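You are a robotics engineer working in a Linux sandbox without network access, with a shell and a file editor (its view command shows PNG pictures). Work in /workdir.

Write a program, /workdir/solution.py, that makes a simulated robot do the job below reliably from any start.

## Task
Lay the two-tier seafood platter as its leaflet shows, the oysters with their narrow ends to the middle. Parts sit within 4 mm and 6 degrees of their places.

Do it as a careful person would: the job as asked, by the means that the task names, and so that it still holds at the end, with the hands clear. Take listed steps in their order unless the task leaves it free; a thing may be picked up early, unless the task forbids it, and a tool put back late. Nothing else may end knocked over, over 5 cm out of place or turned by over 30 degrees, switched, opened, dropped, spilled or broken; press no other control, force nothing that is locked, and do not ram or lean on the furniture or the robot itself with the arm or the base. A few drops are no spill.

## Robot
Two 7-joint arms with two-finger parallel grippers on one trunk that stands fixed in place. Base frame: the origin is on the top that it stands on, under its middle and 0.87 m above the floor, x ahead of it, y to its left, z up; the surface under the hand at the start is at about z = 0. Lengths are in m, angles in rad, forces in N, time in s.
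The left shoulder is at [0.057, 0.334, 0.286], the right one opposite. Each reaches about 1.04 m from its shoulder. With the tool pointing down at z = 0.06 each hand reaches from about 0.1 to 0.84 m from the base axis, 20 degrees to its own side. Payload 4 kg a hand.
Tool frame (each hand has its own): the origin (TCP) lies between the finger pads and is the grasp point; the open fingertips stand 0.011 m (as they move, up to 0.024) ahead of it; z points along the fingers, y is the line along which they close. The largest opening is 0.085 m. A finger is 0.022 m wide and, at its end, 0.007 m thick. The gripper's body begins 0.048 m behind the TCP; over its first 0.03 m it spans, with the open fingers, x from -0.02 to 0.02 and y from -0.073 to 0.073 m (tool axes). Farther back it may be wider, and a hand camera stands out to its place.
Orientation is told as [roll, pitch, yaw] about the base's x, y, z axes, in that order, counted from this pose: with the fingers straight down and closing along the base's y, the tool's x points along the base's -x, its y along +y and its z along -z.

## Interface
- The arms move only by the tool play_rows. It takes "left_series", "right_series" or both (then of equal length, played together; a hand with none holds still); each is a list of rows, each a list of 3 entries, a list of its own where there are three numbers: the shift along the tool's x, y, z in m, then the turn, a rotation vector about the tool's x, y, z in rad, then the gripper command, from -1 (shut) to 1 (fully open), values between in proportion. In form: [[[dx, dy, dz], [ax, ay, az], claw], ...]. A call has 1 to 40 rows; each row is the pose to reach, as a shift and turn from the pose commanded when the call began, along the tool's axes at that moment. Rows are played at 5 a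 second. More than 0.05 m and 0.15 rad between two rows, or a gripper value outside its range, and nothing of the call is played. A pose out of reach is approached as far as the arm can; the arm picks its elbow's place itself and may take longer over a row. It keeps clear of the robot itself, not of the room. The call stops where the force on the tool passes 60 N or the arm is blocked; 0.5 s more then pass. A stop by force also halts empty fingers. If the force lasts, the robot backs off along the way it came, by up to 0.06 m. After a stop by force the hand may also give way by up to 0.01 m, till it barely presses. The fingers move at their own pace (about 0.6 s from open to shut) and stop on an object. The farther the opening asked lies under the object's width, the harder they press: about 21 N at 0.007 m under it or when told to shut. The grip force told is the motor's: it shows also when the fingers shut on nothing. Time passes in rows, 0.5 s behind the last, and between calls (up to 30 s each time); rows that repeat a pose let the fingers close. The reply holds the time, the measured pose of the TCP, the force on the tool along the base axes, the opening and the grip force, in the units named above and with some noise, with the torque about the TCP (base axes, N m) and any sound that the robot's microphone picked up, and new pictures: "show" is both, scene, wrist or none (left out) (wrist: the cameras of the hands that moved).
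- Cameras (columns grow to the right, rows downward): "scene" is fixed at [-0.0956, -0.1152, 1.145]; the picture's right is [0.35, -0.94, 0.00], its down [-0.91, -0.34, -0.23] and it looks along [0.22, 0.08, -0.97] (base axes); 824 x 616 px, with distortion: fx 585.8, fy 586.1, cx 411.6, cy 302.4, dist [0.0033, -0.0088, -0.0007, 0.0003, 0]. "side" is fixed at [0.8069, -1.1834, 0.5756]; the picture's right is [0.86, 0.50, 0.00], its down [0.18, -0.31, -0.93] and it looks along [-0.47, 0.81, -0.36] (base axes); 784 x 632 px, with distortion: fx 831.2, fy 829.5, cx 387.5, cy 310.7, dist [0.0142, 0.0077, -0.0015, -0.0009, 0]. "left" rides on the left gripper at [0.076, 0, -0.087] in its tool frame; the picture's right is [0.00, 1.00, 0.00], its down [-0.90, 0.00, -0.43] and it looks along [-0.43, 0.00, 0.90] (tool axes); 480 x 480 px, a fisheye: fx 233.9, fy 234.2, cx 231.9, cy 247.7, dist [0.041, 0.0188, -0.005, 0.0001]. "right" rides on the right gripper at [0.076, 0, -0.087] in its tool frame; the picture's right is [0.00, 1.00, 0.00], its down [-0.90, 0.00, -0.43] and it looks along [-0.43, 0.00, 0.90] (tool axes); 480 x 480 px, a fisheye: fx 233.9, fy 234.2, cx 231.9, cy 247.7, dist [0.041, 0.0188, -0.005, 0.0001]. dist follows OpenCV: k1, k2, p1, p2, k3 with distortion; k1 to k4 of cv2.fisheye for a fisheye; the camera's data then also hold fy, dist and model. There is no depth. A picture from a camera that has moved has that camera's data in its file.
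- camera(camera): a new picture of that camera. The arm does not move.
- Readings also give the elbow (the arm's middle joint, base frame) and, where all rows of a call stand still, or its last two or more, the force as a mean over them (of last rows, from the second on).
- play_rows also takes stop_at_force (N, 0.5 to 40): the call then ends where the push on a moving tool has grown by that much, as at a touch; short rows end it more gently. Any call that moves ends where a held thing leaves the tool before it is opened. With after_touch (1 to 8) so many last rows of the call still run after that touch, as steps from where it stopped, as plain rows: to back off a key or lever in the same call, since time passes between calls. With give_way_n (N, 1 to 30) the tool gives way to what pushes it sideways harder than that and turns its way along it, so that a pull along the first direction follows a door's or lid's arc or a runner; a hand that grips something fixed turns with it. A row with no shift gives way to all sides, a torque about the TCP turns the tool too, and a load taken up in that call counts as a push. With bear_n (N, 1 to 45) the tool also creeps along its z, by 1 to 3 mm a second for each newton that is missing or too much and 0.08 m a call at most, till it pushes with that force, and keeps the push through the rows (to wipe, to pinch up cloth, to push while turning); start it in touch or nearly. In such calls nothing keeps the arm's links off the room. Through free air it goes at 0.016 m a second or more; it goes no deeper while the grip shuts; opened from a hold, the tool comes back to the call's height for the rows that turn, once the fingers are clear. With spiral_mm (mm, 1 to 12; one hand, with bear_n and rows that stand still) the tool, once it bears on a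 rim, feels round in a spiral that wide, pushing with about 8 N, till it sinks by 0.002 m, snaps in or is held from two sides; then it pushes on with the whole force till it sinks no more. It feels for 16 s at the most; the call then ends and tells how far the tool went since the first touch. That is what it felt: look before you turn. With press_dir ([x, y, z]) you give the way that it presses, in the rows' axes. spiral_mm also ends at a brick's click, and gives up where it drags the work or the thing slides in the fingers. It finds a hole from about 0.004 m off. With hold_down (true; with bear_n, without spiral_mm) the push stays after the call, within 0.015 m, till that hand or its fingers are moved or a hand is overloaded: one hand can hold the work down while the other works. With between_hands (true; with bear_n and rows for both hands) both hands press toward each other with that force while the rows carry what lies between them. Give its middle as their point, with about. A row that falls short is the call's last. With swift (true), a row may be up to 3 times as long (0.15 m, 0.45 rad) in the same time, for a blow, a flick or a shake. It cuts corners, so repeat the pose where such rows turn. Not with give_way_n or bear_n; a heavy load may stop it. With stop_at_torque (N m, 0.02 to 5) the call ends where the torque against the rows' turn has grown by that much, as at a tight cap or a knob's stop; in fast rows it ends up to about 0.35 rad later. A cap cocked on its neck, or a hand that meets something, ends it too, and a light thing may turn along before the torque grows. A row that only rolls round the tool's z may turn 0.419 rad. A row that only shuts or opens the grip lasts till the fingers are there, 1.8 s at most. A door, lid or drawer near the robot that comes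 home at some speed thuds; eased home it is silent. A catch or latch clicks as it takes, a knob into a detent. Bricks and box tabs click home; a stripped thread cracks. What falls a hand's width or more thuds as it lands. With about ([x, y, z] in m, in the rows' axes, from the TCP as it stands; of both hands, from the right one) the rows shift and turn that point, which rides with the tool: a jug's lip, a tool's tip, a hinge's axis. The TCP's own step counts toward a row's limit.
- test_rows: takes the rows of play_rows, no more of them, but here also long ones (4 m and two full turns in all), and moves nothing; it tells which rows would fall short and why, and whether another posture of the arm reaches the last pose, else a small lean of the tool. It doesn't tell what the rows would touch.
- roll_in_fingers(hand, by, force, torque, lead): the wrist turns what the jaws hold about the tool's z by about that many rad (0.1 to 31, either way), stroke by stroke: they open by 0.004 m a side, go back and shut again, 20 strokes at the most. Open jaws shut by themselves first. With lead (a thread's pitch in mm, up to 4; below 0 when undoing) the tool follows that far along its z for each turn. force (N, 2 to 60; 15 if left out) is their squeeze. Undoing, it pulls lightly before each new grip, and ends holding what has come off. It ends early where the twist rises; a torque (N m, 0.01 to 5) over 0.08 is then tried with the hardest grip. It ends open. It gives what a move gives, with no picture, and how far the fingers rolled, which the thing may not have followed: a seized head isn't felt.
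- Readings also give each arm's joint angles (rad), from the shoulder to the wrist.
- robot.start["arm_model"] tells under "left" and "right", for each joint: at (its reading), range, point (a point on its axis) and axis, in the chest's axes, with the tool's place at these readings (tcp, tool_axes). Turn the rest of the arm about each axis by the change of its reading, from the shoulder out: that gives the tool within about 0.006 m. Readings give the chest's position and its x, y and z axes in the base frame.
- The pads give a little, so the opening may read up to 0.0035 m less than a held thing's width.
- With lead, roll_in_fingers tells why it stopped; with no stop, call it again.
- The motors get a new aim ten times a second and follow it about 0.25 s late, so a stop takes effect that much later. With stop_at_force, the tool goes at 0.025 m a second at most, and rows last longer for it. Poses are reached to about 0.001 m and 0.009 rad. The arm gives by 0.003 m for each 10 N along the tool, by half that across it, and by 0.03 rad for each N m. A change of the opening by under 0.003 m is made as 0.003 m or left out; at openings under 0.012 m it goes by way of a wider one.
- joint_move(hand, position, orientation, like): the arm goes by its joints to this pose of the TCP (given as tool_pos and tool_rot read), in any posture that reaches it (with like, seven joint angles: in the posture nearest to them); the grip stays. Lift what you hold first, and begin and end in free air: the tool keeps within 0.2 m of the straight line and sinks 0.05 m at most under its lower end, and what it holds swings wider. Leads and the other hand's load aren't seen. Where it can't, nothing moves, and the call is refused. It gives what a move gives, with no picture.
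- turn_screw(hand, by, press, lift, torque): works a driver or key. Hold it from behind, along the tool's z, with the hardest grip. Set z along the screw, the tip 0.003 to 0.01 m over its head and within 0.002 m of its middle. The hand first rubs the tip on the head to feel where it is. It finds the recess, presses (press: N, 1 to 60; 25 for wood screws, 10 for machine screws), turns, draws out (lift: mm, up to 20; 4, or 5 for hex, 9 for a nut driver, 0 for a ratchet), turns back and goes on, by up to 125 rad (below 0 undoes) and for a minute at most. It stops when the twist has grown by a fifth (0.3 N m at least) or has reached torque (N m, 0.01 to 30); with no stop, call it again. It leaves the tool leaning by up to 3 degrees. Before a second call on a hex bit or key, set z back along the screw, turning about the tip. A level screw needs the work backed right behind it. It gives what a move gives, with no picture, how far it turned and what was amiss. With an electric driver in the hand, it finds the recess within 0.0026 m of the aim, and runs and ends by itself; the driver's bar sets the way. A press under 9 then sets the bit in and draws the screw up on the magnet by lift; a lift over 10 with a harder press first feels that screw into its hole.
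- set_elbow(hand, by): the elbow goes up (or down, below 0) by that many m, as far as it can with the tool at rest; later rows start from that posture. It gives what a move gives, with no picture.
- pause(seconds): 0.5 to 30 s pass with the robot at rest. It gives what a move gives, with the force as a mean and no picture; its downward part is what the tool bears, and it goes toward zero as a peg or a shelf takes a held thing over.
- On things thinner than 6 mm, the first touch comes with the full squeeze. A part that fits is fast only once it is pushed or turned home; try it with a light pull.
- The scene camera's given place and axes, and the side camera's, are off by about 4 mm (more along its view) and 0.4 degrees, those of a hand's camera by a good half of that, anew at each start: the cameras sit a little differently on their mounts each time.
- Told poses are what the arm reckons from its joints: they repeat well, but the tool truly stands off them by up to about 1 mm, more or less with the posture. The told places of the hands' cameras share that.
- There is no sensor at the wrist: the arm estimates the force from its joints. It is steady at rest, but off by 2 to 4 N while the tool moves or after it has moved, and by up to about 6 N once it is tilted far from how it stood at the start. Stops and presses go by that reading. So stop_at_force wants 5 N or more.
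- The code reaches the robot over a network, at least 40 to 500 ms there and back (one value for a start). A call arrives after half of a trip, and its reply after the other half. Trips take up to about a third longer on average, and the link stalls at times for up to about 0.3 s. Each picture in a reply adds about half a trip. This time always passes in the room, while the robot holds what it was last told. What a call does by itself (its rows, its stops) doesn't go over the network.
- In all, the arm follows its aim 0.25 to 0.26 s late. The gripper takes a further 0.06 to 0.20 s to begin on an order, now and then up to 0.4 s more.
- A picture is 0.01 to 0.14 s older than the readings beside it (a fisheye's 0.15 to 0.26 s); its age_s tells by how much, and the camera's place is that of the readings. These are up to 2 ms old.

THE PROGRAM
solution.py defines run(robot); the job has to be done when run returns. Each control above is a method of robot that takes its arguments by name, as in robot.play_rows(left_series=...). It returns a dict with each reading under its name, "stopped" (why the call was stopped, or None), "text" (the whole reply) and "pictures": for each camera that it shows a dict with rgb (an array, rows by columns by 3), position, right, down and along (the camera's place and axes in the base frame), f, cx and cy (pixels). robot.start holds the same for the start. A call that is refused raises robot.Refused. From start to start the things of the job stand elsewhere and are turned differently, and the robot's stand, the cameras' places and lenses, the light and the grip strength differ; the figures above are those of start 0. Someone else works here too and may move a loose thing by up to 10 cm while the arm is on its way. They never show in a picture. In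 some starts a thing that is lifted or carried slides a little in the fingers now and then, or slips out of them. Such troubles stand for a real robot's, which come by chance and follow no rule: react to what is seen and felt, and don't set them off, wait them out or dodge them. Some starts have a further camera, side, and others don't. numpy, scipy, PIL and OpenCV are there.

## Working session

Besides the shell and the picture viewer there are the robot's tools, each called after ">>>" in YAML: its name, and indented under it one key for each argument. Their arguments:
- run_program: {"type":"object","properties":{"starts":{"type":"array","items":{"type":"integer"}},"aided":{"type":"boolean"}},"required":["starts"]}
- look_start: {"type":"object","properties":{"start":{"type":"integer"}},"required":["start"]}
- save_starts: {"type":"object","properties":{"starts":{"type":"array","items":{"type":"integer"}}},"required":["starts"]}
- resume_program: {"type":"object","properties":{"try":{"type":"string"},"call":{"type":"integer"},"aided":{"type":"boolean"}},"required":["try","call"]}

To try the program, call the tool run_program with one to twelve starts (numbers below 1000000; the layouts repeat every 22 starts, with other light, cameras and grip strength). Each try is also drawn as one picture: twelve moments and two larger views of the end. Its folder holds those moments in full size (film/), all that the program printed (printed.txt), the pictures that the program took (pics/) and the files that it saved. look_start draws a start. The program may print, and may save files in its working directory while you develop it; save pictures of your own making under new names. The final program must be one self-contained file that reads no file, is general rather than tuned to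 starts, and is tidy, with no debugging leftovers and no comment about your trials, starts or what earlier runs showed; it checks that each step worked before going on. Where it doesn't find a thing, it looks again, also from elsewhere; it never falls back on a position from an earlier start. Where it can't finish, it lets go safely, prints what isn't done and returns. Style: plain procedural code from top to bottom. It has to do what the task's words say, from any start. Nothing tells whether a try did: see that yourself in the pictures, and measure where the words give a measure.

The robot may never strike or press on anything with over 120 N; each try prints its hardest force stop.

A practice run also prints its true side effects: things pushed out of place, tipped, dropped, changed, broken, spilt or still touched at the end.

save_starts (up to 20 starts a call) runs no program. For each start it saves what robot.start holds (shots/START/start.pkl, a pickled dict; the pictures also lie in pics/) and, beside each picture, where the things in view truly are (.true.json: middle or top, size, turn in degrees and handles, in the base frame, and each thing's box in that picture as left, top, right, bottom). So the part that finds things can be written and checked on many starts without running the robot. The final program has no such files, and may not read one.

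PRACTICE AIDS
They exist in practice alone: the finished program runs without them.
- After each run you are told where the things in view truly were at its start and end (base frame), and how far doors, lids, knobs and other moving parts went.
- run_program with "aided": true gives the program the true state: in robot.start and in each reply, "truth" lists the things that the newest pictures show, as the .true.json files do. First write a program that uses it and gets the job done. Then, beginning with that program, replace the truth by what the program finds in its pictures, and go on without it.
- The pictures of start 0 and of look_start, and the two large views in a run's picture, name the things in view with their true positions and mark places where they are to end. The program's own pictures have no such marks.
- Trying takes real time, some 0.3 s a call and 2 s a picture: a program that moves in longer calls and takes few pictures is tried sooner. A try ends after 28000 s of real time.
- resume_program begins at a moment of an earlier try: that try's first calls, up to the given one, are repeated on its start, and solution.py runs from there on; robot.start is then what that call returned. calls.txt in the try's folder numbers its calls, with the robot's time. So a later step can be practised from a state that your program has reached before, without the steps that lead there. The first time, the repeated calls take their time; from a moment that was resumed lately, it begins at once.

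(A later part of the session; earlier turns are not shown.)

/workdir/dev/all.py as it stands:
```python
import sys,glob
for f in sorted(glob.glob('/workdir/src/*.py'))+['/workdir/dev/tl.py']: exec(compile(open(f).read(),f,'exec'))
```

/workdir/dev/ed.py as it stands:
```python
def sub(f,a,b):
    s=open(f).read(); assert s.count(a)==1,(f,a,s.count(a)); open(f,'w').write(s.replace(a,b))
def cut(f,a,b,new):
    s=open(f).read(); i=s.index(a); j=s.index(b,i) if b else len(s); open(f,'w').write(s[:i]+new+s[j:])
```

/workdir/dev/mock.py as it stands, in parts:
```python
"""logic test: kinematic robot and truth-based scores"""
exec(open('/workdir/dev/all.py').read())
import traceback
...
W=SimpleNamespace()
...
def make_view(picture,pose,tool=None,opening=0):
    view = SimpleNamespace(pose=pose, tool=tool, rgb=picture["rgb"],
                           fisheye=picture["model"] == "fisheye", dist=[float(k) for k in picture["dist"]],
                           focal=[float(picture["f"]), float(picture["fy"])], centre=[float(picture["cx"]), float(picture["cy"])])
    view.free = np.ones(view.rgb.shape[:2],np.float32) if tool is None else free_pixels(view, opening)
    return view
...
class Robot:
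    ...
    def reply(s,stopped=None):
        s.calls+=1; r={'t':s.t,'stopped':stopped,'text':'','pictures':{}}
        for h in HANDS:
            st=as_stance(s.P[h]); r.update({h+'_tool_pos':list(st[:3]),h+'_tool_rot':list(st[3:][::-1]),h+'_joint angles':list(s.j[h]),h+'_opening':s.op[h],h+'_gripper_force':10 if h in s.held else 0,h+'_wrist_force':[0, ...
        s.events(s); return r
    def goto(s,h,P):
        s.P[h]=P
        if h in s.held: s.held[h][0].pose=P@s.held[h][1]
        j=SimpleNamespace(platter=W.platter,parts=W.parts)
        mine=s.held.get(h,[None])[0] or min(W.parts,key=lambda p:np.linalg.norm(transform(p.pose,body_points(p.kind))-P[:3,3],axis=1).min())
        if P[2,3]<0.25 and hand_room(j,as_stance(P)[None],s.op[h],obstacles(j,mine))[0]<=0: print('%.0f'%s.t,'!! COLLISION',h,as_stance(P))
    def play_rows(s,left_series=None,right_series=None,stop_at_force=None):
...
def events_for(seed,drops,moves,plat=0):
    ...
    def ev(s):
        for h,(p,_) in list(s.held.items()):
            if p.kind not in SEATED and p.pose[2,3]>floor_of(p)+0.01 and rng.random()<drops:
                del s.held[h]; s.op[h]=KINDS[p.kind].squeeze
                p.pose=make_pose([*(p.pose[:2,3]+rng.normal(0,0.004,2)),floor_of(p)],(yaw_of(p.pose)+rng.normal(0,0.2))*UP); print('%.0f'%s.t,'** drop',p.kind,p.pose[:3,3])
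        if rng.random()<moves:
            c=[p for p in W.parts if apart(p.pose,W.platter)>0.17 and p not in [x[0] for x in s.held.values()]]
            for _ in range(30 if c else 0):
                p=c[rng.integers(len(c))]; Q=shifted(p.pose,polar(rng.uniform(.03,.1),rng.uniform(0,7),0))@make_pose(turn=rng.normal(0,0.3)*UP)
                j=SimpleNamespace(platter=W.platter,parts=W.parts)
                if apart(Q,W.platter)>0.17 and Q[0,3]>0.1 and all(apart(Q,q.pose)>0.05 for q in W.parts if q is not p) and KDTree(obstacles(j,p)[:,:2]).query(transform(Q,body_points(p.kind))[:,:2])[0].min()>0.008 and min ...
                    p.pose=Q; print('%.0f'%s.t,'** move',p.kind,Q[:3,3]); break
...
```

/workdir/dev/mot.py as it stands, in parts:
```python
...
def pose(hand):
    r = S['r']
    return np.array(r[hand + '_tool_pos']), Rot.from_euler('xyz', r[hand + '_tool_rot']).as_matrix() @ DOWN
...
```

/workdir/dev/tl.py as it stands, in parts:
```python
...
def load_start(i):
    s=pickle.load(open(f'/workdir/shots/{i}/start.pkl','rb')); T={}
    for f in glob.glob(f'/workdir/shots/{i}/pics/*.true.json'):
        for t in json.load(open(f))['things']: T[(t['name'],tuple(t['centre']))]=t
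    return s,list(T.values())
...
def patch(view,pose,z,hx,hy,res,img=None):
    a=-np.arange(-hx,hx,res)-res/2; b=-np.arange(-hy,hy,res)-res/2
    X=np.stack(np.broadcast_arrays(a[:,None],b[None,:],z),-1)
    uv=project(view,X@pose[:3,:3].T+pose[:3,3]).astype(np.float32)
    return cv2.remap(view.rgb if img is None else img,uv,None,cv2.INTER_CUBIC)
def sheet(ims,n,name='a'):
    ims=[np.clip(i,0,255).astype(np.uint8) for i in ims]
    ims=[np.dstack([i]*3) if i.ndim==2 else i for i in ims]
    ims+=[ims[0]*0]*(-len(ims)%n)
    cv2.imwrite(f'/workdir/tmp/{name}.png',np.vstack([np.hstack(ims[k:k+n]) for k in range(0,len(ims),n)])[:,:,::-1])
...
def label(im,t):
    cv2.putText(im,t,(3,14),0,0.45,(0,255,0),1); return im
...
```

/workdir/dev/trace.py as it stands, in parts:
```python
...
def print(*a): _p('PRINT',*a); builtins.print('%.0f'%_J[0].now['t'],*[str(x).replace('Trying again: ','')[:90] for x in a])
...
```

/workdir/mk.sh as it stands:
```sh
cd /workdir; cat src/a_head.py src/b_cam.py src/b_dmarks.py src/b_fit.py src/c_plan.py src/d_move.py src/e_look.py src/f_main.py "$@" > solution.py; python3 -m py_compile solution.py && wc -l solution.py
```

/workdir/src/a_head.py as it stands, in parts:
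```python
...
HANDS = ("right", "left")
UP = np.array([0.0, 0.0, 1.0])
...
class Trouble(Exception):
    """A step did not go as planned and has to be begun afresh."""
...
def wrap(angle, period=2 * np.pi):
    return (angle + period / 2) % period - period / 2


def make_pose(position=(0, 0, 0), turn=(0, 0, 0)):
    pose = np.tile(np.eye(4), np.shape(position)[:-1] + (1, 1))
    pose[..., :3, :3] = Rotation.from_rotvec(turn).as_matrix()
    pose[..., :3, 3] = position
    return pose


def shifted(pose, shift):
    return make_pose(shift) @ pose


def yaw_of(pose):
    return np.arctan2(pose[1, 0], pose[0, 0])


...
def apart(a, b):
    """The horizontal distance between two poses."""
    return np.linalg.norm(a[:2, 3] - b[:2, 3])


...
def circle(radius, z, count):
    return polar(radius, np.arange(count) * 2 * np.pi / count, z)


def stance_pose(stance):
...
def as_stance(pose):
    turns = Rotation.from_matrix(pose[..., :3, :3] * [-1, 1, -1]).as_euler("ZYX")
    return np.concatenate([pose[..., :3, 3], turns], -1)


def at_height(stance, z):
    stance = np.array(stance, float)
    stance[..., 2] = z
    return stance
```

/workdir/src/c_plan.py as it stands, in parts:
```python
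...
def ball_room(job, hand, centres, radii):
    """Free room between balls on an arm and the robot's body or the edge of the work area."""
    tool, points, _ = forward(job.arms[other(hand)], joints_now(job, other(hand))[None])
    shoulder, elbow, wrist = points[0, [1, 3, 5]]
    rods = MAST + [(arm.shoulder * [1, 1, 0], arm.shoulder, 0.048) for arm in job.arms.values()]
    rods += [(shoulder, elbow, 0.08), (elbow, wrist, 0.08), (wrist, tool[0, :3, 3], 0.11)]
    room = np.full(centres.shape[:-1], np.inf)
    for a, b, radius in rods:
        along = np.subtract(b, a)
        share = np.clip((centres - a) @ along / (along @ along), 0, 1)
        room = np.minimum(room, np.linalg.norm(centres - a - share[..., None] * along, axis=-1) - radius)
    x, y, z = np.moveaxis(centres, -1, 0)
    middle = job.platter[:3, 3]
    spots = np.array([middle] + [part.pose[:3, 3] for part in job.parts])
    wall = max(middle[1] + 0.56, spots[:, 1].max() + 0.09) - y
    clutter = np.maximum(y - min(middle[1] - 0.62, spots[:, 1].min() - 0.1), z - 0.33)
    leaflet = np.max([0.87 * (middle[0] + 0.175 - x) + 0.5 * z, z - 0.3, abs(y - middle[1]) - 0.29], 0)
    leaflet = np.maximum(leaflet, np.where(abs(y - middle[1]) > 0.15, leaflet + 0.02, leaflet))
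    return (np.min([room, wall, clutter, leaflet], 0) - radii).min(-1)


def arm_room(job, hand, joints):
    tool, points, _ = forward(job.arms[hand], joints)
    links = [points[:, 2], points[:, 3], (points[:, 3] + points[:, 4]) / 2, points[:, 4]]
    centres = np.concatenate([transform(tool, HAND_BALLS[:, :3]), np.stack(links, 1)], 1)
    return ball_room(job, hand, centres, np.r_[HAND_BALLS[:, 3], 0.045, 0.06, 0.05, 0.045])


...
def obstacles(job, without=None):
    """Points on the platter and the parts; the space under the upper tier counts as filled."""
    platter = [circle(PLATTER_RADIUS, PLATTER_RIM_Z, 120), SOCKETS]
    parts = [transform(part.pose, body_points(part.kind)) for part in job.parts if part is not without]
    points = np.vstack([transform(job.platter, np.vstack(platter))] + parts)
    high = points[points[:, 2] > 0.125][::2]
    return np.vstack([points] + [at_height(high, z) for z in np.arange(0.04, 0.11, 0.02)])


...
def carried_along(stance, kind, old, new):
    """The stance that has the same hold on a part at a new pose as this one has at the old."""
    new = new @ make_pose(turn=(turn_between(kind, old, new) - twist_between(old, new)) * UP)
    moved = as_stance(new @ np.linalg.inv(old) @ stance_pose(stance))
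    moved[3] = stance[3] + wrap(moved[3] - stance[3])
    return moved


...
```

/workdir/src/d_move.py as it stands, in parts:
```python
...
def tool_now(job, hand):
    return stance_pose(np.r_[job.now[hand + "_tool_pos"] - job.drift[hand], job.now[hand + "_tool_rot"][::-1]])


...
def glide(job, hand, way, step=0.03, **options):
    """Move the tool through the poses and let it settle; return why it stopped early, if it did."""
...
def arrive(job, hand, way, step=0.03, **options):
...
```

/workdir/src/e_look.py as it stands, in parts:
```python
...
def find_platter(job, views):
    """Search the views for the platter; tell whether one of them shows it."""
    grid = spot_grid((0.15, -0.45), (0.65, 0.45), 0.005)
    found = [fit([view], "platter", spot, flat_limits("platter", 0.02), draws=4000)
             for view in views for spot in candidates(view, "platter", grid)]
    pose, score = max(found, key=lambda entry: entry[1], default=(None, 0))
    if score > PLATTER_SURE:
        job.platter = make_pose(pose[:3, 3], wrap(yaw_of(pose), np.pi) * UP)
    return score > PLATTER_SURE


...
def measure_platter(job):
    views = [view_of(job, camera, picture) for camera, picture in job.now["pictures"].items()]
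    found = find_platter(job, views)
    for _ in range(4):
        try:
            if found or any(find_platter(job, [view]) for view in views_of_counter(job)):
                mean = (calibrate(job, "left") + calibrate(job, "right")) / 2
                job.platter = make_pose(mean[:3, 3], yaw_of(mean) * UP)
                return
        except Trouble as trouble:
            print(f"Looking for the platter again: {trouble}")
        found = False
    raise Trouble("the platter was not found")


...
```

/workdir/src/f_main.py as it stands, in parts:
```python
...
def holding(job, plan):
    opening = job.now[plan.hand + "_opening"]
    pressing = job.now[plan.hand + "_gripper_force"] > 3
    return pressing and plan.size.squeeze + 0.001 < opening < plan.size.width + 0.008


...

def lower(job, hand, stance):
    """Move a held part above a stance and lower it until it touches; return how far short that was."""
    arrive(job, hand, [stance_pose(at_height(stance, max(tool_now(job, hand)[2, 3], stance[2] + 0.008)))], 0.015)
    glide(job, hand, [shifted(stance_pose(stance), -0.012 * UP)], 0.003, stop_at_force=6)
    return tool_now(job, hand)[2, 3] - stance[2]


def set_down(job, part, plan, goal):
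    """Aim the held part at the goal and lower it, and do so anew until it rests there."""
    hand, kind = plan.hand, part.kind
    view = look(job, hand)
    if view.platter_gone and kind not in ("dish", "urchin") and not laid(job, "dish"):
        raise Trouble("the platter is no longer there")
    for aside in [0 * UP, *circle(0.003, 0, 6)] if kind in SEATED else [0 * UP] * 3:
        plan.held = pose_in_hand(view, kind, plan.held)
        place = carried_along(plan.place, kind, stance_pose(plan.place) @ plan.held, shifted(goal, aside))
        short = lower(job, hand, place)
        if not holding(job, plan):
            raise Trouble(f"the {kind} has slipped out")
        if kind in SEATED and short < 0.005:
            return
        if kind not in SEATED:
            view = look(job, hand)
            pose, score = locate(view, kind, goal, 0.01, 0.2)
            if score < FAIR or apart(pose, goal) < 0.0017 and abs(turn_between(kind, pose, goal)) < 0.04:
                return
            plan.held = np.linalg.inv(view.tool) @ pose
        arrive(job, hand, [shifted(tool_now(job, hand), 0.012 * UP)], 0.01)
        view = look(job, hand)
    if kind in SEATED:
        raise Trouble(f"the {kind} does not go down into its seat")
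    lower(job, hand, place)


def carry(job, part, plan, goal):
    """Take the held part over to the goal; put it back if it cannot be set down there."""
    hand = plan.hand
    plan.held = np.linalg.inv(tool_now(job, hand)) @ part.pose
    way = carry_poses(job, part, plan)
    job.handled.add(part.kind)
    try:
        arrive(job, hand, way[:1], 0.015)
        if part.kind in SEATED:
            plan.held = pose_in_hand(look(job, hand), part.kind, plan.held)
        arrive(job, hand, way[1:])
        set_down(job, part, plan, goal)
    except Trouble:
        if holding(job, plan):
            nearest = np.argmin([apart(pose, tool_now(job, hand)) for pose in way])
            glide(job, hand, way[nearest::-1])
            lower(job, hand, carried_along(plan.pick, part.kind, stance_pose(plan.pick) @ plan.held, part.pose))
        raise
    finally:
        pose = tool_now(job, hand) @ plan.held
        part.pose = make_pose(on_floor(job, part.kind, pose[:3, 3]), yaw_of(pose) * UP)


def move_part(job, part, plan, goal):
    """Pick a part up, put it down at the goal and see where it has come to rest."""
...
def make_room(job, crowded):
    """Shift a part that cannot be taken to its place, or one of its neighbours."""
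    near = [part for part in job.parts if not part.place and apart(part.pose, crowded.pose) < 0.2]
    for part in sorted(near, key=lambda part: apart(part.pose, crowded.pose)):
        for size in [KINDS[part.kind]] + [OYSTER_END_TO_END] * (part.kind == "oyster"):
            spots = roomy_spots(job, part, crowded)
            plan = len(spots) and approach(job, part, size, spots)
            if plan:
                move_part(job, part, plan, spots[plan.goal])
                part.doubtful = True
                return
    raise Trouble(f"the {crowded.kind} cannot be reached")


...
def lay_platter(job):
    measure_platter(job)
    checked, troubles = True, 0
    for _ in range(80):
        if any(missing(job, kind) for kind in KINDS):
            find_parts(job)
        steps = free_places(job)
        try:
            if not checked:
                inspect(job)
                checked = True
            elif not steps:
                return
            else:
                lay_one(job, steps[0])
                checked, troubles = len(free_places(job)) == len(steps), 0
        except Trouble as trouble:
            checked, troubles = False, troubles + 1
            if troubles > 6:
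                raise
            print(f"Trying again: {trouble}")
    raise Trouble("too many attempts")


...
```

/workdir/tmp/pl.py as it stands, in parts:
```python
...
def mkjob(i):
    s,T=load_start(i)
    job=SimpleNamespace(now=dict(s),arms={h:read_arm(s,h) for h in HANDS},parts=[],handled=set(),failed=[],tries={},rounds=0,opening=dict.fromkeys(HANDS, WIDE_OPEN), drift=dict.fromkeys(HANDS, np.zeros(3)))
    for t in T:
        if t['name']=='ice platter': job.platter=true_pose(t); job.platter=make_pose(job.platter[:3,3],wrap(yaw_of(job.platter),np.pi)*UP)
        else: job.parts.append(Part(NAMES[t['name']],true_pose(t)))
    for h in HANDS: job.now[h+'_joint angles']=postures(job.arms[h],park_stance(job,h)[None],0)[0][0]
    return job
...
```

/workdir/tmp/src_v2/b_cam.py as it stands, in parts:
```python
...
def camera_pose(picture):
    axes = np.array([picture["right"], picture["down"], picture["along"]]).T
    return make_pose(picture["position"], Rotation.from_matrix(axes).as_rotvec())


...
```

```bash
cd /workdir && (OMP_NUM_THREADS=1 timeout 560 python3 dev/mock.py 0.05 0.01 1 2 3 4 5 6 > tmp/m0.txt 2>&1 &) ; OMP_NUM_THREADS=1 timeout 560 python3 dev/mock.py 0.05 0.01 7 8 9 10 11 12 > tmp/m1.txt 2>&1; sleep 10; cat tmp/m0.txt tmp/m1.txt | sed 's/Trying again: //' | cut -c1-110
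```

```text
106 ** move urchin [0.604 0.439 0.004]
148 ** move dish [ 0.487 -0.34   0.   ]
things round the dish have moved
514 ** move urchin [0.585 0.351 0.004]
things round the urchin have moved
the urchin cannot be reached
the urchin cannot be reached
the urchin cannot be reached
751 ** move urchin [0.598 0.312 0.004]
the urchin cannot be reached
the urchin cannot be reached
the urchin cannot be reached
Stopping: the urchin cannot be reached
Not laid: urchin
== start 1 worst 18.19 calls 431 pics 130 t 801 cpu 36
58 !! COLLISION right [ 0.164 -0.315  0.083  1.309  0.89   0.   ]
58 !! COLLISION right [ 0.164 -0.315  0.08   1.309  0.89   0.   ]
59 !! COLLISION right [ 0.164 -0.315  0.079  1.309  0.89   0.   ]
59 !! COLLISION right [ 0.164 -0.315  0.079  1.309  0.89  -0.   ]
59 !! COLLISION right [ 0.164 -0.315  0.079  1.309  0.89  -0.   ]
60 !! COLLISION right [ 0.164 -0.315  0.078  1.309  0.89   0.   ]
60 !! COLLISION right [ 0.164 -0.315  0.076  1.309  0.89   0.   ]
60 !! COLLISION right [ 0.164 -0.315  0.072  1.309  0.89   0.   ]
60 !! COLLISION right [ 0.164 -0.315  0.068  1.309  0.89   0.   ]
61 !! COLLISION right [ 0.164 -0.315  0.059  1.309  0.89   0.   ]
61 !! COLLISION right [ 0.164 -0.315  0.054  1.309  0.89   0.   ]
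65 !! COLLISION right [ 0.164 -0.315  0.055  1.309  0.89   0.   ]
109 ** drop pot [ 0.386 -0.165  0.016]
114 !! COLLISION right [ 0.381 -0.172  0.044 -1.571  0.262  0.   ]
114 !! COLLISION right [ 0.381 -0.172  0.042 -1.571  0.262  0.   ]
114 !! COLLISION right [ 0.381 -0.172  0.04  -1.571  0.262  0.   ]
114 !! COLLISION right [ 0.381 -0.172  0.039 -1.571  0.262  0.   ]
114 !! COLLISION right [ 0.381 -0.172  0.039 -1.571  0.262  0.   ]
115 !! COLLISION right [ 0.381 -0.172  0.039 -1.571  0.262  0.   ]
116 !! COLLISION right [ 0.381 -0.172  0.039 -1.571  0.262  0.   ]
116 !! COLLISION right [ 0.381 -0.172  0.039 -1.571  0.262  0.   ]
116 !! COLLISION right [ 0.381 -0.172  0.039 -1.571  0.262  0.   ]
the pot has slipped out
147 ** move lemon [ 0.336 -0.478  0.   ]
214 ** move oyster [0.199 0.165 0.004]
things round the lemon have moved
the oyster is no longer there
the oyster is not where it was
778 ** drop urchin [ 0.403 -0.015  0.124]
785 !! COLLISION left [0.417 0.005 0.145 0.955 0.6   0.006]
785 !! COLLISION left [0.417 0.005 0.143 0.955 0.6   0.006]
785 !! COLLISION left [0.417 0.005 0.142 0.955 0.6   0.006]
785 !! COLLISION left [0.417 0.005 0.141 0.955 0.6   0.006]
785 !! COLLISION left [0.417 0.005 0.141 0.955 0.6   0.006]
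786 !! COLLISION left [0.417 0.005 0.141 0.955 0.6   0.006]
787 !! COLLISION left [0.417 0.005 0.141 0.955 0.6   0.006]
787 !! COLLISION left [0.417 0.005 0.141 0.955 0.6   0.006]
787 !! COLLISION left [0.417 0.005 0.141 0.955 0.6   0.006]
788 !! COLLISION left [0.417 0.005 0.144 0.955 0.6   0.006]
788 !! COLLISION left [0.417 0.005 0.149 0.955 0.6   0.006]
the urchin has slipped out
813 ** move urchin [0.478 0.405 0.004]
the urchin is no longer there
things round the urchin have moved
911 ** move urchin [0.511 0.495 0.004]
the urchin is not where it was
The platter is laid.
== start 2 worst 0.00 calls 561 pics 168 t 1029 cpu 37
39 ** move dish [ 0.437 -0.4    0.   ]
275 ** move oyster [0.193 0.146 0.004]
297 ** move oyster [0.315 0.065 0.004]
496 ** move urchin [0.462 0.073 0.004]
The platter is laid.
== start 3 worst 0.00 calls 386 pics 120 t 729 cpu 28
190 ** move dish [ 0.372 -0.291  0.   ]
297 ** drop oyster [0.314 0.417 0.004]
309 !! COLLISION left [ 0.28   0.012  0.039 -2.792  0.     0.   ]
309 !! COLLISION left [ 0.28   0.012  0.037 -2.792  0.     0.   ]
309 !! COLLISION left [ 0.28   0.012  0.036 -2.792  0.     0.   ]
309 !! COLLISION left [ 0.28   0.012  0.035 -2.792  0.     0.   ]
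310 !! COLLISION left [ 0.28   0.012  0.035 -2.792  0.     0.   ]
310 !! COLLISION left [ 0.28   0.012  0.035 -2.792  0.     0.   ]
311 !! COLLISION left [ 0.28   0.012  0.035 -2.792  0.     0.   ]
311 !! COLLISION left [ 0.28   0.012  0.035 -2.792  0.     0.   ]
311 !! COLLISION left [ 0.28   0.012  0.035 -2.792  0.     0.   ]
312 !! COLLISION left [ 0.28   0.012  0.038 -2.792  0.     0.   ]
the oyster has slipped out
the oyster is not where it was
422 ** move urchin [0.507 0.461 0.004]
506 ** move stand [ 0.116 -0.214  0.   ]
535 ** move urchin [0.446 0.287 0.004]
599 ** move stand [ 0.115 -0.14   0.   ]
things round the stand have moved
744 ** move urchin [0.563 0.352 0.004]
818 ** drop urchin [0.41  0.089 0.124]
824 !! COLLISION left [ 0.425  0.106  0.148  0.868  0.589 -0.033]
824 !! COLLISION left [ 0.425  0.106  0.146  0.868  0.589 -0.033]
824 !! COLLISION left [ 0.425  0.106  0.143  0.868  0.589 -0.033]
824 !! COLLISION left [ 0.425  0.106  0.142  0.868  0.589 -0.033]
825 !! COLLISION left [ 0.425  0.106  0.141  0.868  0.589 -0.033]
825 !! COLLISION left [ 0.425  0.106  0.141  0.868  0.589 -0.033]
825 !! COLLISION left [ 0.425  0.106  0.141  0.868  0.589 -0.033]
826 !! COLLISION left [ 0.425  0.106  0.141  0.868  0.589 -0.033]
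826 !! COLLISION left [ 0.425  0.106  0.141  0.868  0.589 -0.033]
826 !! COLLISION left [ 0.425  0.106  0.141  0.868  0.589 -0.033]
827 !! COLLISION left [ 0.425  0.106  0.144  0.868  0.589 -0.033]
827 !! COLLISION left [ 0.424  0.107  0.15   0.868  0.589 -0.033]
the urchin has slipped out
The platter is laid.
== start 4 worst 0.00 calls 513 pics 156 t 948 cpu 37
55 ** move stand [ 0.101 -0.046  0.   ]
79 ** drop lemon [0.404 0.15  0.016]
the lemon has slipped out
145 ** drop lemon [0.403 0.146 0.016]
the lemon has slipped out
185 ** move pot [ 0.215 -0.246  0.   ]
204 ** move oyster [0.361 0.49  0.004]
316 ** move oyster [0.259 0.512 0.004]
492 ** drop oyster [0.438 0.017 0.016]
the oyster has slipped out
654 ** move urchin [0.469 0.48  0.004]
things round the stand have moved
731 ** move urchin [0.46  0.315 0.004]
things round the urchin have moved
863 ** drop urchin [0.286 0.055 0.124]
863 ** move urchin [0.404 0.477 0.004]
the urchin has slipped out
879 ** move urchin [0.353 0.462 0.004]
the urchin is not where it was
The platter is laid.
== start 5 worst 0.45 calls 588 pics 173 t 1092 cpu 44
23 ** move urchin [0.518 0.212 0.004]
82 ** move urchin [0.579 0.162 0.004]
491 ** move dish [ 0.488 -0.213  0.   ]
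things round the dish have moved
things round the urchin have moved
the urchin cannot be reached
the urchin cannot be reached
the urchin cannot be reached
the urchin cannot be reached
the urchin cannot be reached
Stopping: the urchin cannot be reached
Not laid: urchin
== start 6 worst 18.19 calls 414 pics 125 t 769 cpu 34
13 ** move pot [ 0.18  -0.379  0.   ]
59 ** move urchin [0.432 0.557 0.004]
177 ** move urchin [0.519 0.565 0.004]
364 ** drop oyster [0.325 0.329 0.004]
377 !! COLLISION left [ 0.277  0.073  0.039 -0.297  0.     0.   ]
377 !! COLLISION left [ 0.277  0.073  0.037 -0.297  0.     0.   ]
378 !! COLLISION left [ 0.277  0.073  0.036 -0.297  0.     0.   ]
378 !! COLLISION left [ 0.277  0.073  0.035 -0.297  0.     0.   ]
378 !! COLLISION left [ 0.277  0.073  0.035 -0.297  0.     0.   ]
378 !! COLLISION left [ 0.277  0.073  0.035 -0.297  0.     0.   ]
379 !! COLLISION left [ 0.277  0.073  0.035 -0.297  0.     0.   ]
379 !! COLLISION left [ 0.277  0.073  0.035 -0.297  0.     0.   ]
380 !! COLLISION left [ 0.277  0.073  0.035 -0.297  0.     0.   ]
380 !! COLLISION left [ 0.277  0.073  0.038 -0.297  0.     0.   ]
the oyster has slipped out
the oyster is not where it was
the urchin is no longer there
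the urchin is not where it was
The platter is laid.
== start 7 worst 0.00 calls 472 pics 144 t 879 cpu 30
182 ** drop pot [ 0.559 -0.402  0.   ]
194 !! COLLISION right [ 0.343  0.166  0.042  2.042 -0.     0.   ]
194 !! COLLISION right [ 0.343  0.166  0.039  2.042 -0.     0.   ]
194 !! COLLISION right [ 0.343  0.166  0.038  2.042 -0.     0.   ]
194 !! COLLISION right [ 0.343  0.166  0.037  2.042 -0.     0.   ]
194 !! COLLISION right [ 0.343  0.166  0.037  2.042 -0.     0.   ]
195 !! COLLISION right [ 0.343  0.166  0.037  2.042 -0.     0.   ]
195 !! COLLISION right [ 0.343  0.166  0.037  2.042 -0.     0.   ]
196 !! COLLISION right [ 0.343  0.166  0.037  2.042 -0.     0.   ]
196 !! COLLISION right [ 0.343  0.166  0.037  2.042 -0.     0.   ]
the pot has slipped out
the pot is not where it was
583 ** move urchin [0.53  0.513 0.004]
707 ** drop urchin [0.496 0.365 0.004]
the urchin has slipped out
the urchin is not where it was
The platter is laid.
== start 8 worst 0.00 calls 514 pics 160 t 957 cpu 38
23 ** move urchin [0.39  0.315 0.004]
83 ** move lemon [ 0.477 -0.556  0.   ]
394 ** move urchin [0.388 0.352 0.004]
things round the urchin have moved
588 ** move urchin [0.395 0.237 0.004]
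663 ** drop urchin [ 0.334 -0.148  0.124]
the urchin has slipped out
The platter is laid.
== start 9 worst 0.00 calls 432 pics 132 t 796 cpu 32
263 ** drop oyster [0.269 0.083 0.016]
267 !! COLLISION left [0.257 0.087 0.041 2.827 0.14  0.   ]
267 !! COLLISION left [0.257 0.087 0.039 2.827 0.14  0.   ]
267 !! COLLISION left [0.257 0.087 0.037 2.827 0.14  0.   ]
267 !! COLLISION left [0.257 0.087 0.036 2.827 0.14  0.   ]
268 !! COLLISION left [0.257 0.087 0.036 2.827 0.14  0.   ]
268 !! COLLISION left [0.257 0.087 0.036 2.827 0.14  0.   ]
269 !! COLLISION left [0.257 0.087 0.036 2.827 0.14  0.   ]
269 !! COLLISION left [0.257 0.087 0.036 2.827 0.14  0.   ]
269 !! COLLISION left [0.257 0.087 0.036 2.827 0.14  0.   ]
270 !! COLLISION left [0.257 0.087 0.039 2.827 0.14  0.   ]
the oyster has slipped out
473 ** move urchin [0.47  0.267 0.004]
564 ** move urchin [0.523 0.301 0.004]
664 ** drop urchin [0.44  0.485 0.004]
the urchin has slipped out
683 ** move urchin [0.609 0.284 0.004]
the urchin is not where it was
808 ** drop urchin [0.394 0.089 0.124]
the urchin has slipped out
the urchin cannot be reached
the urchin cannot be reached
the urchin cannot be reached
the urchin cannot be reached
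the urchin cannot be reached
the urchin cannot be reached
Stopping: the urchin cannot be reached
Not laid: urchin
== start 10 worst 18.19 calls 528 pics 157 t 982 cpu 41
72 ** drop lemon [ 0.289 -0.069  0.016]
81 !! COLLISION right [ 0.29  -0.086  0.044 -1.309  0.576 -0.   ]
81 !! COLLISION right [ 0.29  -0.086  0.042 -1.309  0.576 -0.   ]
82 !! COLLISION right [ 0.29  -0.086  0.041 -1.309  0.576 -0.   ]
82 !! COLLISION right [ 0.29  -0.086  0.04  -1.309  0.576 -0.   ]
83 !! COLLISION right [ 0.29  -0.086  0.04  -1.309  0.576 -0.   ]
83 !! COLLISION right [ 0.29  -0.086  0.04  -1.309  0.576 -0.   ]
84 !! COLLISION right [ 0.29  -0.086  0.04  -1.309  0.576 -0.   ]
84 !! COLLISION right [ 0.29  -0.086  0.04  -1.309  0.576 -0.   ]
84 !! COLLISION right [ 0.29  -0.086  0.04  -1.309  0.576 -0.   ]
the lemon has slipped out
178 ** drop pot [0.349 0.127 0.016]
181 !! COLLISION right [0.356 0.131 0.044 0.785 0.262 0.   ]
181 !! COLLISION right [0.356 0.131 0.041 0.785 0.262 0.   ]
181 !! COLLISION right [0.356 0.131 0.04  0.785 0.262 0.   ]
181 !! COLLISION right [0.356 0.131 0.039 0.785 0.262 0.   ]
182 !! COLLISION right [0.356 0.131 0.039 0.785 0.262 0.   ]
182 !! COLLISION right [0.356 0.131 0.039 0.785 0.262 0.   ]
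183 !! COLLISION right [0.356 0.131 0.039 0.785 0.262 0.   ]
183 !! COLLISION right [0.356 0.131 0.039 0.785 0.262 0.   ]
183 !! COLLISION right [0.356 0.131 0.039 0.785 0.262 0.   ]
the pot has slipped out
505 ** drop oyster [0.37  0.272 0.004]
519 !! COLLISION left [ 0.423 -0.078  0.04   2.199  0.     0.   ]
519 !! COLLISION left [ 0.423 -0.078  0.037  2.199  0.     0.   ]
519 !! COLLISION left [ 0.423 -0.078  0.036  2.199  0.     0.   ]
520 !! COLLISION left [ 0.423 -0.078  0.035  2.199  0.     0.   ]
520 !! COLLISION left [ 0.423 -0.078  0.035  2.199  0.     0.   ]
521 !! COLLISION left [ 0.423 -0.078  0.035  2.199  0.     0.   ]
522 !! COLLISION left [ 0.423 -0.078  0.035  2.199  0.     0.   ]
522 !! COLLISION left [ 0.423 -0.078  0.035  2.199  0.     0.   ]
522 !! COLLISION left [ 0.423 -0.078  0.035  2.199  0.     0.   ]
523 !! COLLISION left [ 0.423 -0.078  0.038  2.199  0.     0.   ]
the oyster has slipped out
561 ** move oyster [0.318 0.441 0.004]
the oyster is not where it was
835 ** drop urchin [0.315 0.011 0.124]
the urchin has slipped out
968 ** drop urchin [ 0.377 -0.019  0.124]
974 !! COLLISION left [ 0.379 -0.041  0.15  -1.341  0.53  -0.   ]
975 !! COLLISION left [ 0.379 -0.041  0.147 -1.341  0.53  -0.   ]
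975 !! COLLISION left [ 0.379 -0.041  0.145 -1.341  0.53  -0.   ]
975 !! COLLISION left [ 0.379 -0.041  0.143 -1.341  0.53  -0.   ]
975 !! COLLISION left [ 0.379 -0.041  0.142 -1.341  0.53  -0.   ]
975 !! COLLISION left [ 0.379 -0.041  0.142 -1.341  0.53  -0.   ]
976 !! COLLISION left [ 0.379 -0.041  0.142 -1.341  0.53  -0.   ]
977 !! COLLISION left [ 0.379 -0.041  0.142 -1.341  0.53  -0.   ]
977 !! COLLISION left [ 0.379 -0.041  0.142 -1.341  0.53  -0.   ]
977 !! COLLISION left [ 0.379 -0.041  0.142 -1.341  0.53  -0.   ]
978 !! COLLISION left [ 0.379 -0.041  0.145 -1.341  0.53  -0.   ]
978 !! COLLISION left [ 0.379 -0.041  0.151 -1.341  0.53  -0.   ]
the urchin has slipped out
the urchin is no longer there
The platter is laid.
== start 11 worst 0.00 calls 600 pics 177 t 1122 cpu 46
20 ** move pot [ 0.295 -0.57   0.   ]
178 ** move dish [ 0.55  -0.517  0.   ]
206 ** move stand [ 0.183 -0.422  0.   ]
251 ** move dish [ 0.559 -0.592  0.   ]
279 ** move stand [ 0.162 -0.461  0.   ]
308 ** drop oyster [ 0.479 -0.195  0.016]
the oyster has slipped out
451 ** drop oyster [ 0.269 -0.18   0.016]
457 !! COLLISION left [ 0.259 -0.181  0.039 -2.915  0.     0.   ]
457 !! COLLISION left [ 0.259 -0.181  0.037 -2.915  0.     0.   ]
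457 !! COLLISION left [ 0.259 -0.181  0.036 -2.915  0.     0.   ]
457 !! COLLISION left [ 0.259 -0.181  0.035 -2.915  0.     0.   ]
457 !! COLLISION left [ 0.259 -0.181  0.035 -2.915  0.     0.   ]
458 !! COLLISION left [ 0.259 -0.181  0.035 -2.915  0.     0.   ]
459 !! COLLISION left [ 0.259 -0.181  0.035 -2.915  0.     0.   ]
459 !! COLLISION left [ 0.259 -0.181  0.035 -2.915  0.     0.   ]
459 !! COLLISION left [ 0.259 -0.181  0.035 -2.915  0.     0.   ]
460 !! COLLISION left [ 0.259 -0.181  0.038 -2.915  0.     0.   ]
the oyster has slipped out
the stand is no longer there
the stand is not where it was
the dish is no longer there
765 ** move urchin [0.375 0.151 0.004]
the dish is not where it was
824 ** move urchin [0.465 0.309 0.004]
things round the urchin have moved
1001 ** drop urchin [0.442 0.123 0.004]
the urchin has slipped out
the urchin is not where it was
1126 ** drop urchin [ 0.39  -0.198  0.124]
1134 !! COLLISION left [ 0.398 -0.199  0.156 -1.387 -0.168 -0.076]
the urchin has slipped out
The platter is laid.
== start 12 worst 0.00 calls 653 pics 191 t 1223 cpu 48
```

View /workdir/start0/pics/000_side.png

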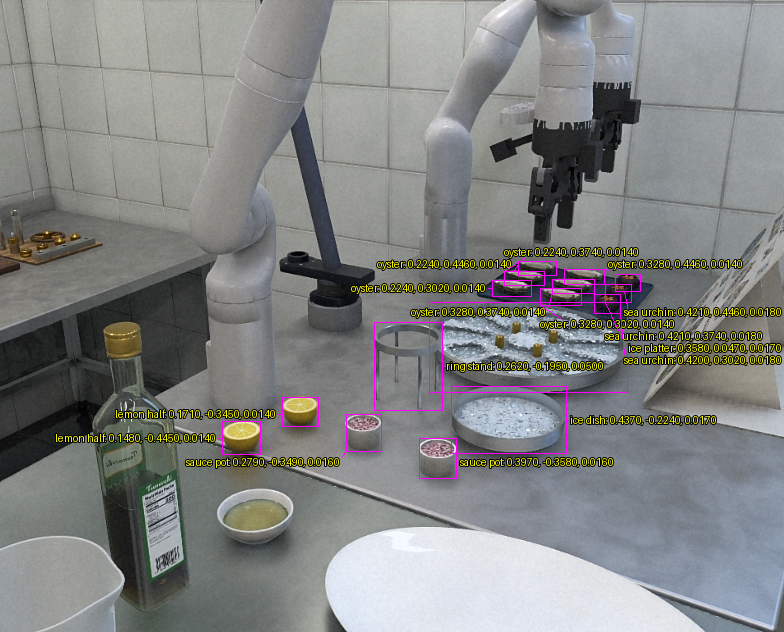

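```bash
cd /workdir && cat > tmp/top.py <<'EOF'
exec(open('/workdir/dev/all.py').read())
ims=[]
for i in (1,2,4,6):
    s,T=load_start(i); p=s['pictures']['scene']; v=make_view(p,camera_pose(p))
    im=patch(v,make_pose([0.35,0,0]),0.02,0.45,0.7,0.002).copy()
    for x in (0.2,0.4,0.6):
        for y in (-0.4,-0.2,0,0.2,0.4): cv2.circle(im,(int((0.7-y)/0.002),int((0.8-x)/0.002)),2,(255,0,0),-1)
    ims.append(label(im,str(i)))
sheet(ims,2)
EOF
python3 tmp/top.py
```

```text
(no output)
```

View /workdir/tmp/a.png

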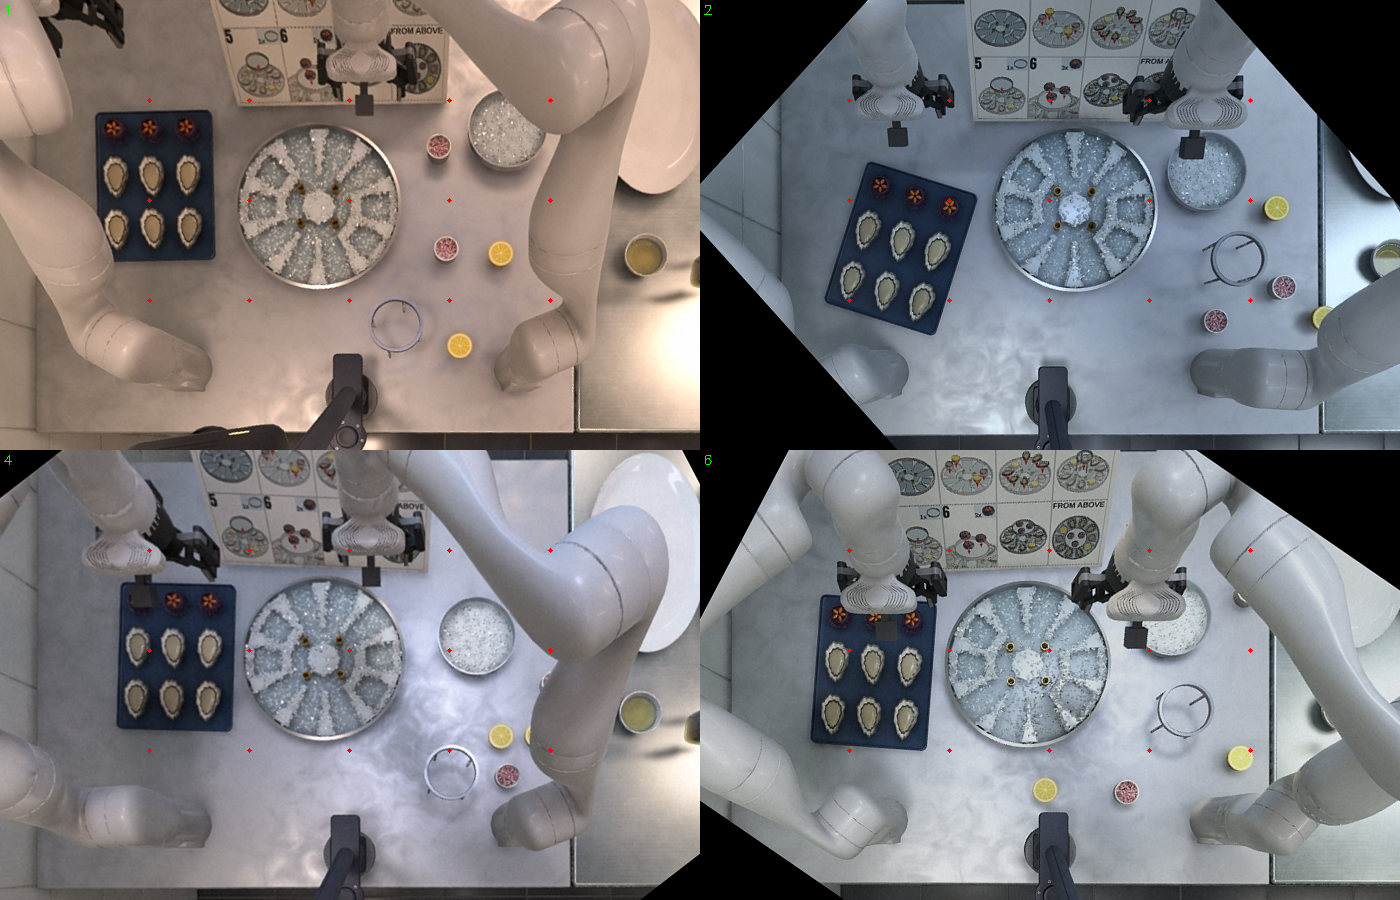

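```bash
cd /workdir && cat > tmp/e1.py <<'EOF'
exec(open('dev/ed.py').read())
f='src/c_plan.py'
cut(f,"    middle = job.platter[:3, 3]\n    spots","\n\ndef arm_room",'''    spots = np.array([job.middle] + [part.pose[:3, 3] for part in job.parts])
    wall = max(job.middle[1] + 0.56, spots[:, 1].max() + 0.09) - y
    clutter = np.maximum(y - min(job.middle[1] - 0.62, spots[:, 1].min() - 0.1), z - 0.33)
    aside = abs(y - job.middle[1])
    leaflet = np.max([0.87 * (job.middle[0] + 0.175 - x) + 0.5 * z, z - 0.3, aside - 0.29,
                      radii + 0.1 * (aside - radii - 0.14)], 0)
    return (np.min([room, wall, clutter, leaflet], 0) - radii).min(-1)
''')
sub(f,"points[:, 2] > 0.125][::2]","points[:, 2] > 0.095][::2]")
sub(f,"the space under the upper tier counts as filled","the space under tall parts counts as filled")
f='src/e_look.py'
sub(f,'''        job.platter = make_pose(pose[:3, 3], wrap(yaw_of(pose), np.pi) * UP)
    return score''','''        job.platter = make_pose(pose[:3, 3], wrap(yaw_of(pose), np.pi) * UP)
    return score''')
sub(f,'''    found = find_platter(job, views)
    for _''','''    found = find_platter(job, views)
    job.middle = job.platter[:3, 3]
    for _''')
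f='src/f_main.py'
sub(f,'''def lower(job, hand, stance):
    """Move a held part above a stance and lower it until it touches; return how far short that was."""
    arrive(job, hand, [stance_pose(at_height(stance, max(tool_now(job, hand)[2, 3], stance[2] + 0.008)))], 0.015)
    glide(job, hand, [shifted(stance_pose(stance), -0.012 * UP)], 0.003, stop_at_force=6)
    return tool_now(job, hand)[2, 3] - stance[2]
''','''def lower(job, plan, stance):
    """Move a held part above a stance and lower it until it touches; return how far short that was."""
    hand = plan.hand
    arrive(job, hand, [stance_pose(at_height(stance, max(tool_now(job, hand)[2, 3], stance[2] + 0.008)))], 0.015)
    if holding(job, plan):
        glide(job, hand, [shifted(stance_pose(stance), -0.012 * UP)], 0.003, stop_at_force=6)
    if not holding(job, plan):
        raise Trouble("the part has slipped out")
    return tool_now(job, hand)[2, 3] - stance[2]
''')
sub(f,'''        short = lower(job, hand, place)
        if not holding(job, plan):
            raise Trouble(f"the {kind} has slipped out")
''','''        short = lower(job, plan, place)
''')
sub(f,"    lower(job, hand, place)\n\n\ndef carry","    lower(job, plan, place)\n\n\ndef carry")
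sub(f,"lower(job, hand, carried_along(plan.pick","lower(job, plan, carried_along(plan.pick")
sub(f,'''    near = [part for part in job.parts if not part.place and apart(part.pose, crowded.pose) < 0.2]
    for part in sorted(near, key=lambda part: apart(part.pose, crowded.pose)):''','''    near = [part for part in job.parts
            if (not part.place or part.kind == crowded.kind) and apart(part.pose, crowded.pose) < 0.2]
    for part in sorted(near, key=lambda part: apart(part.pose, crowded.pose)):''')
sub(f,'''            if plan:
                move_part(job, part, plan, spots[plan.goal])''','''            if plan:
                part.place = None
                move_part(job, part, plan, spots[plan.goal])''')
f='dev/mock.py'
sub(f,"[0]<=0: print('%.0f'%s.t,'!! COLLISION',h,as_stance(P))","[0]<=0 and s.t>getattr(s,'lastc',-9)+8: s.lastc=s.t; print('%.0f'%s.t,'!! COLLISION',h,as_stance(P))")
sub(f,"if apart(Q,W.platter)>0.17 and Q[0,3]>0.1 and","if apart(Q,W.platter)>0.17 and Q[0,3]>0.1 and (Q[0,3]<W.platter[0,3]+0.15 or abs(Q[1,3]-W.platter[1,3])>0.26) and")
sub('tmp/pl.py',"    for h in HANDS: job.now","    job.middle=job.platter[:3,3]\n    for h in HANDS: job.now")
EOF
python3 tmp/e1.py && OMP_NUM_THREADS=1 python3 tmp/pl.py $(seq 0 21) | awk '{s=$1; for(i=2;i<NF;i++){split($i,a,"/"); if(a[2]>2.6||$i~/NONE/) s=s" "$i}; print s}' | tr '\n' ';'; OMP_NUM_THREADS=1 timeout 500 python3 dev/mock.py 0 0 2 2>&1 | tail -30
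```

```text
0;1 l:R51/3.0;2 p:R51/5.7 o:L33/2.7 o:L21/2.7;3;4;5 l:L-8/3.7;6;7 o:L-21/3.3;8 u:L0/2.9;9;10;11;12;13 o:L-21/3.0;14 p:R27/3.9 o:L15/2.7;15;16;17 o:L27/2.7;18;19;20;21;The platter is laid.
== start 2 worst 0.00 calls 355 pics 111 t 665 cpu 24
```

```bash
cd /workdir && sh mk.sh dev/trace.py
```

```text
1436 solution.py
```

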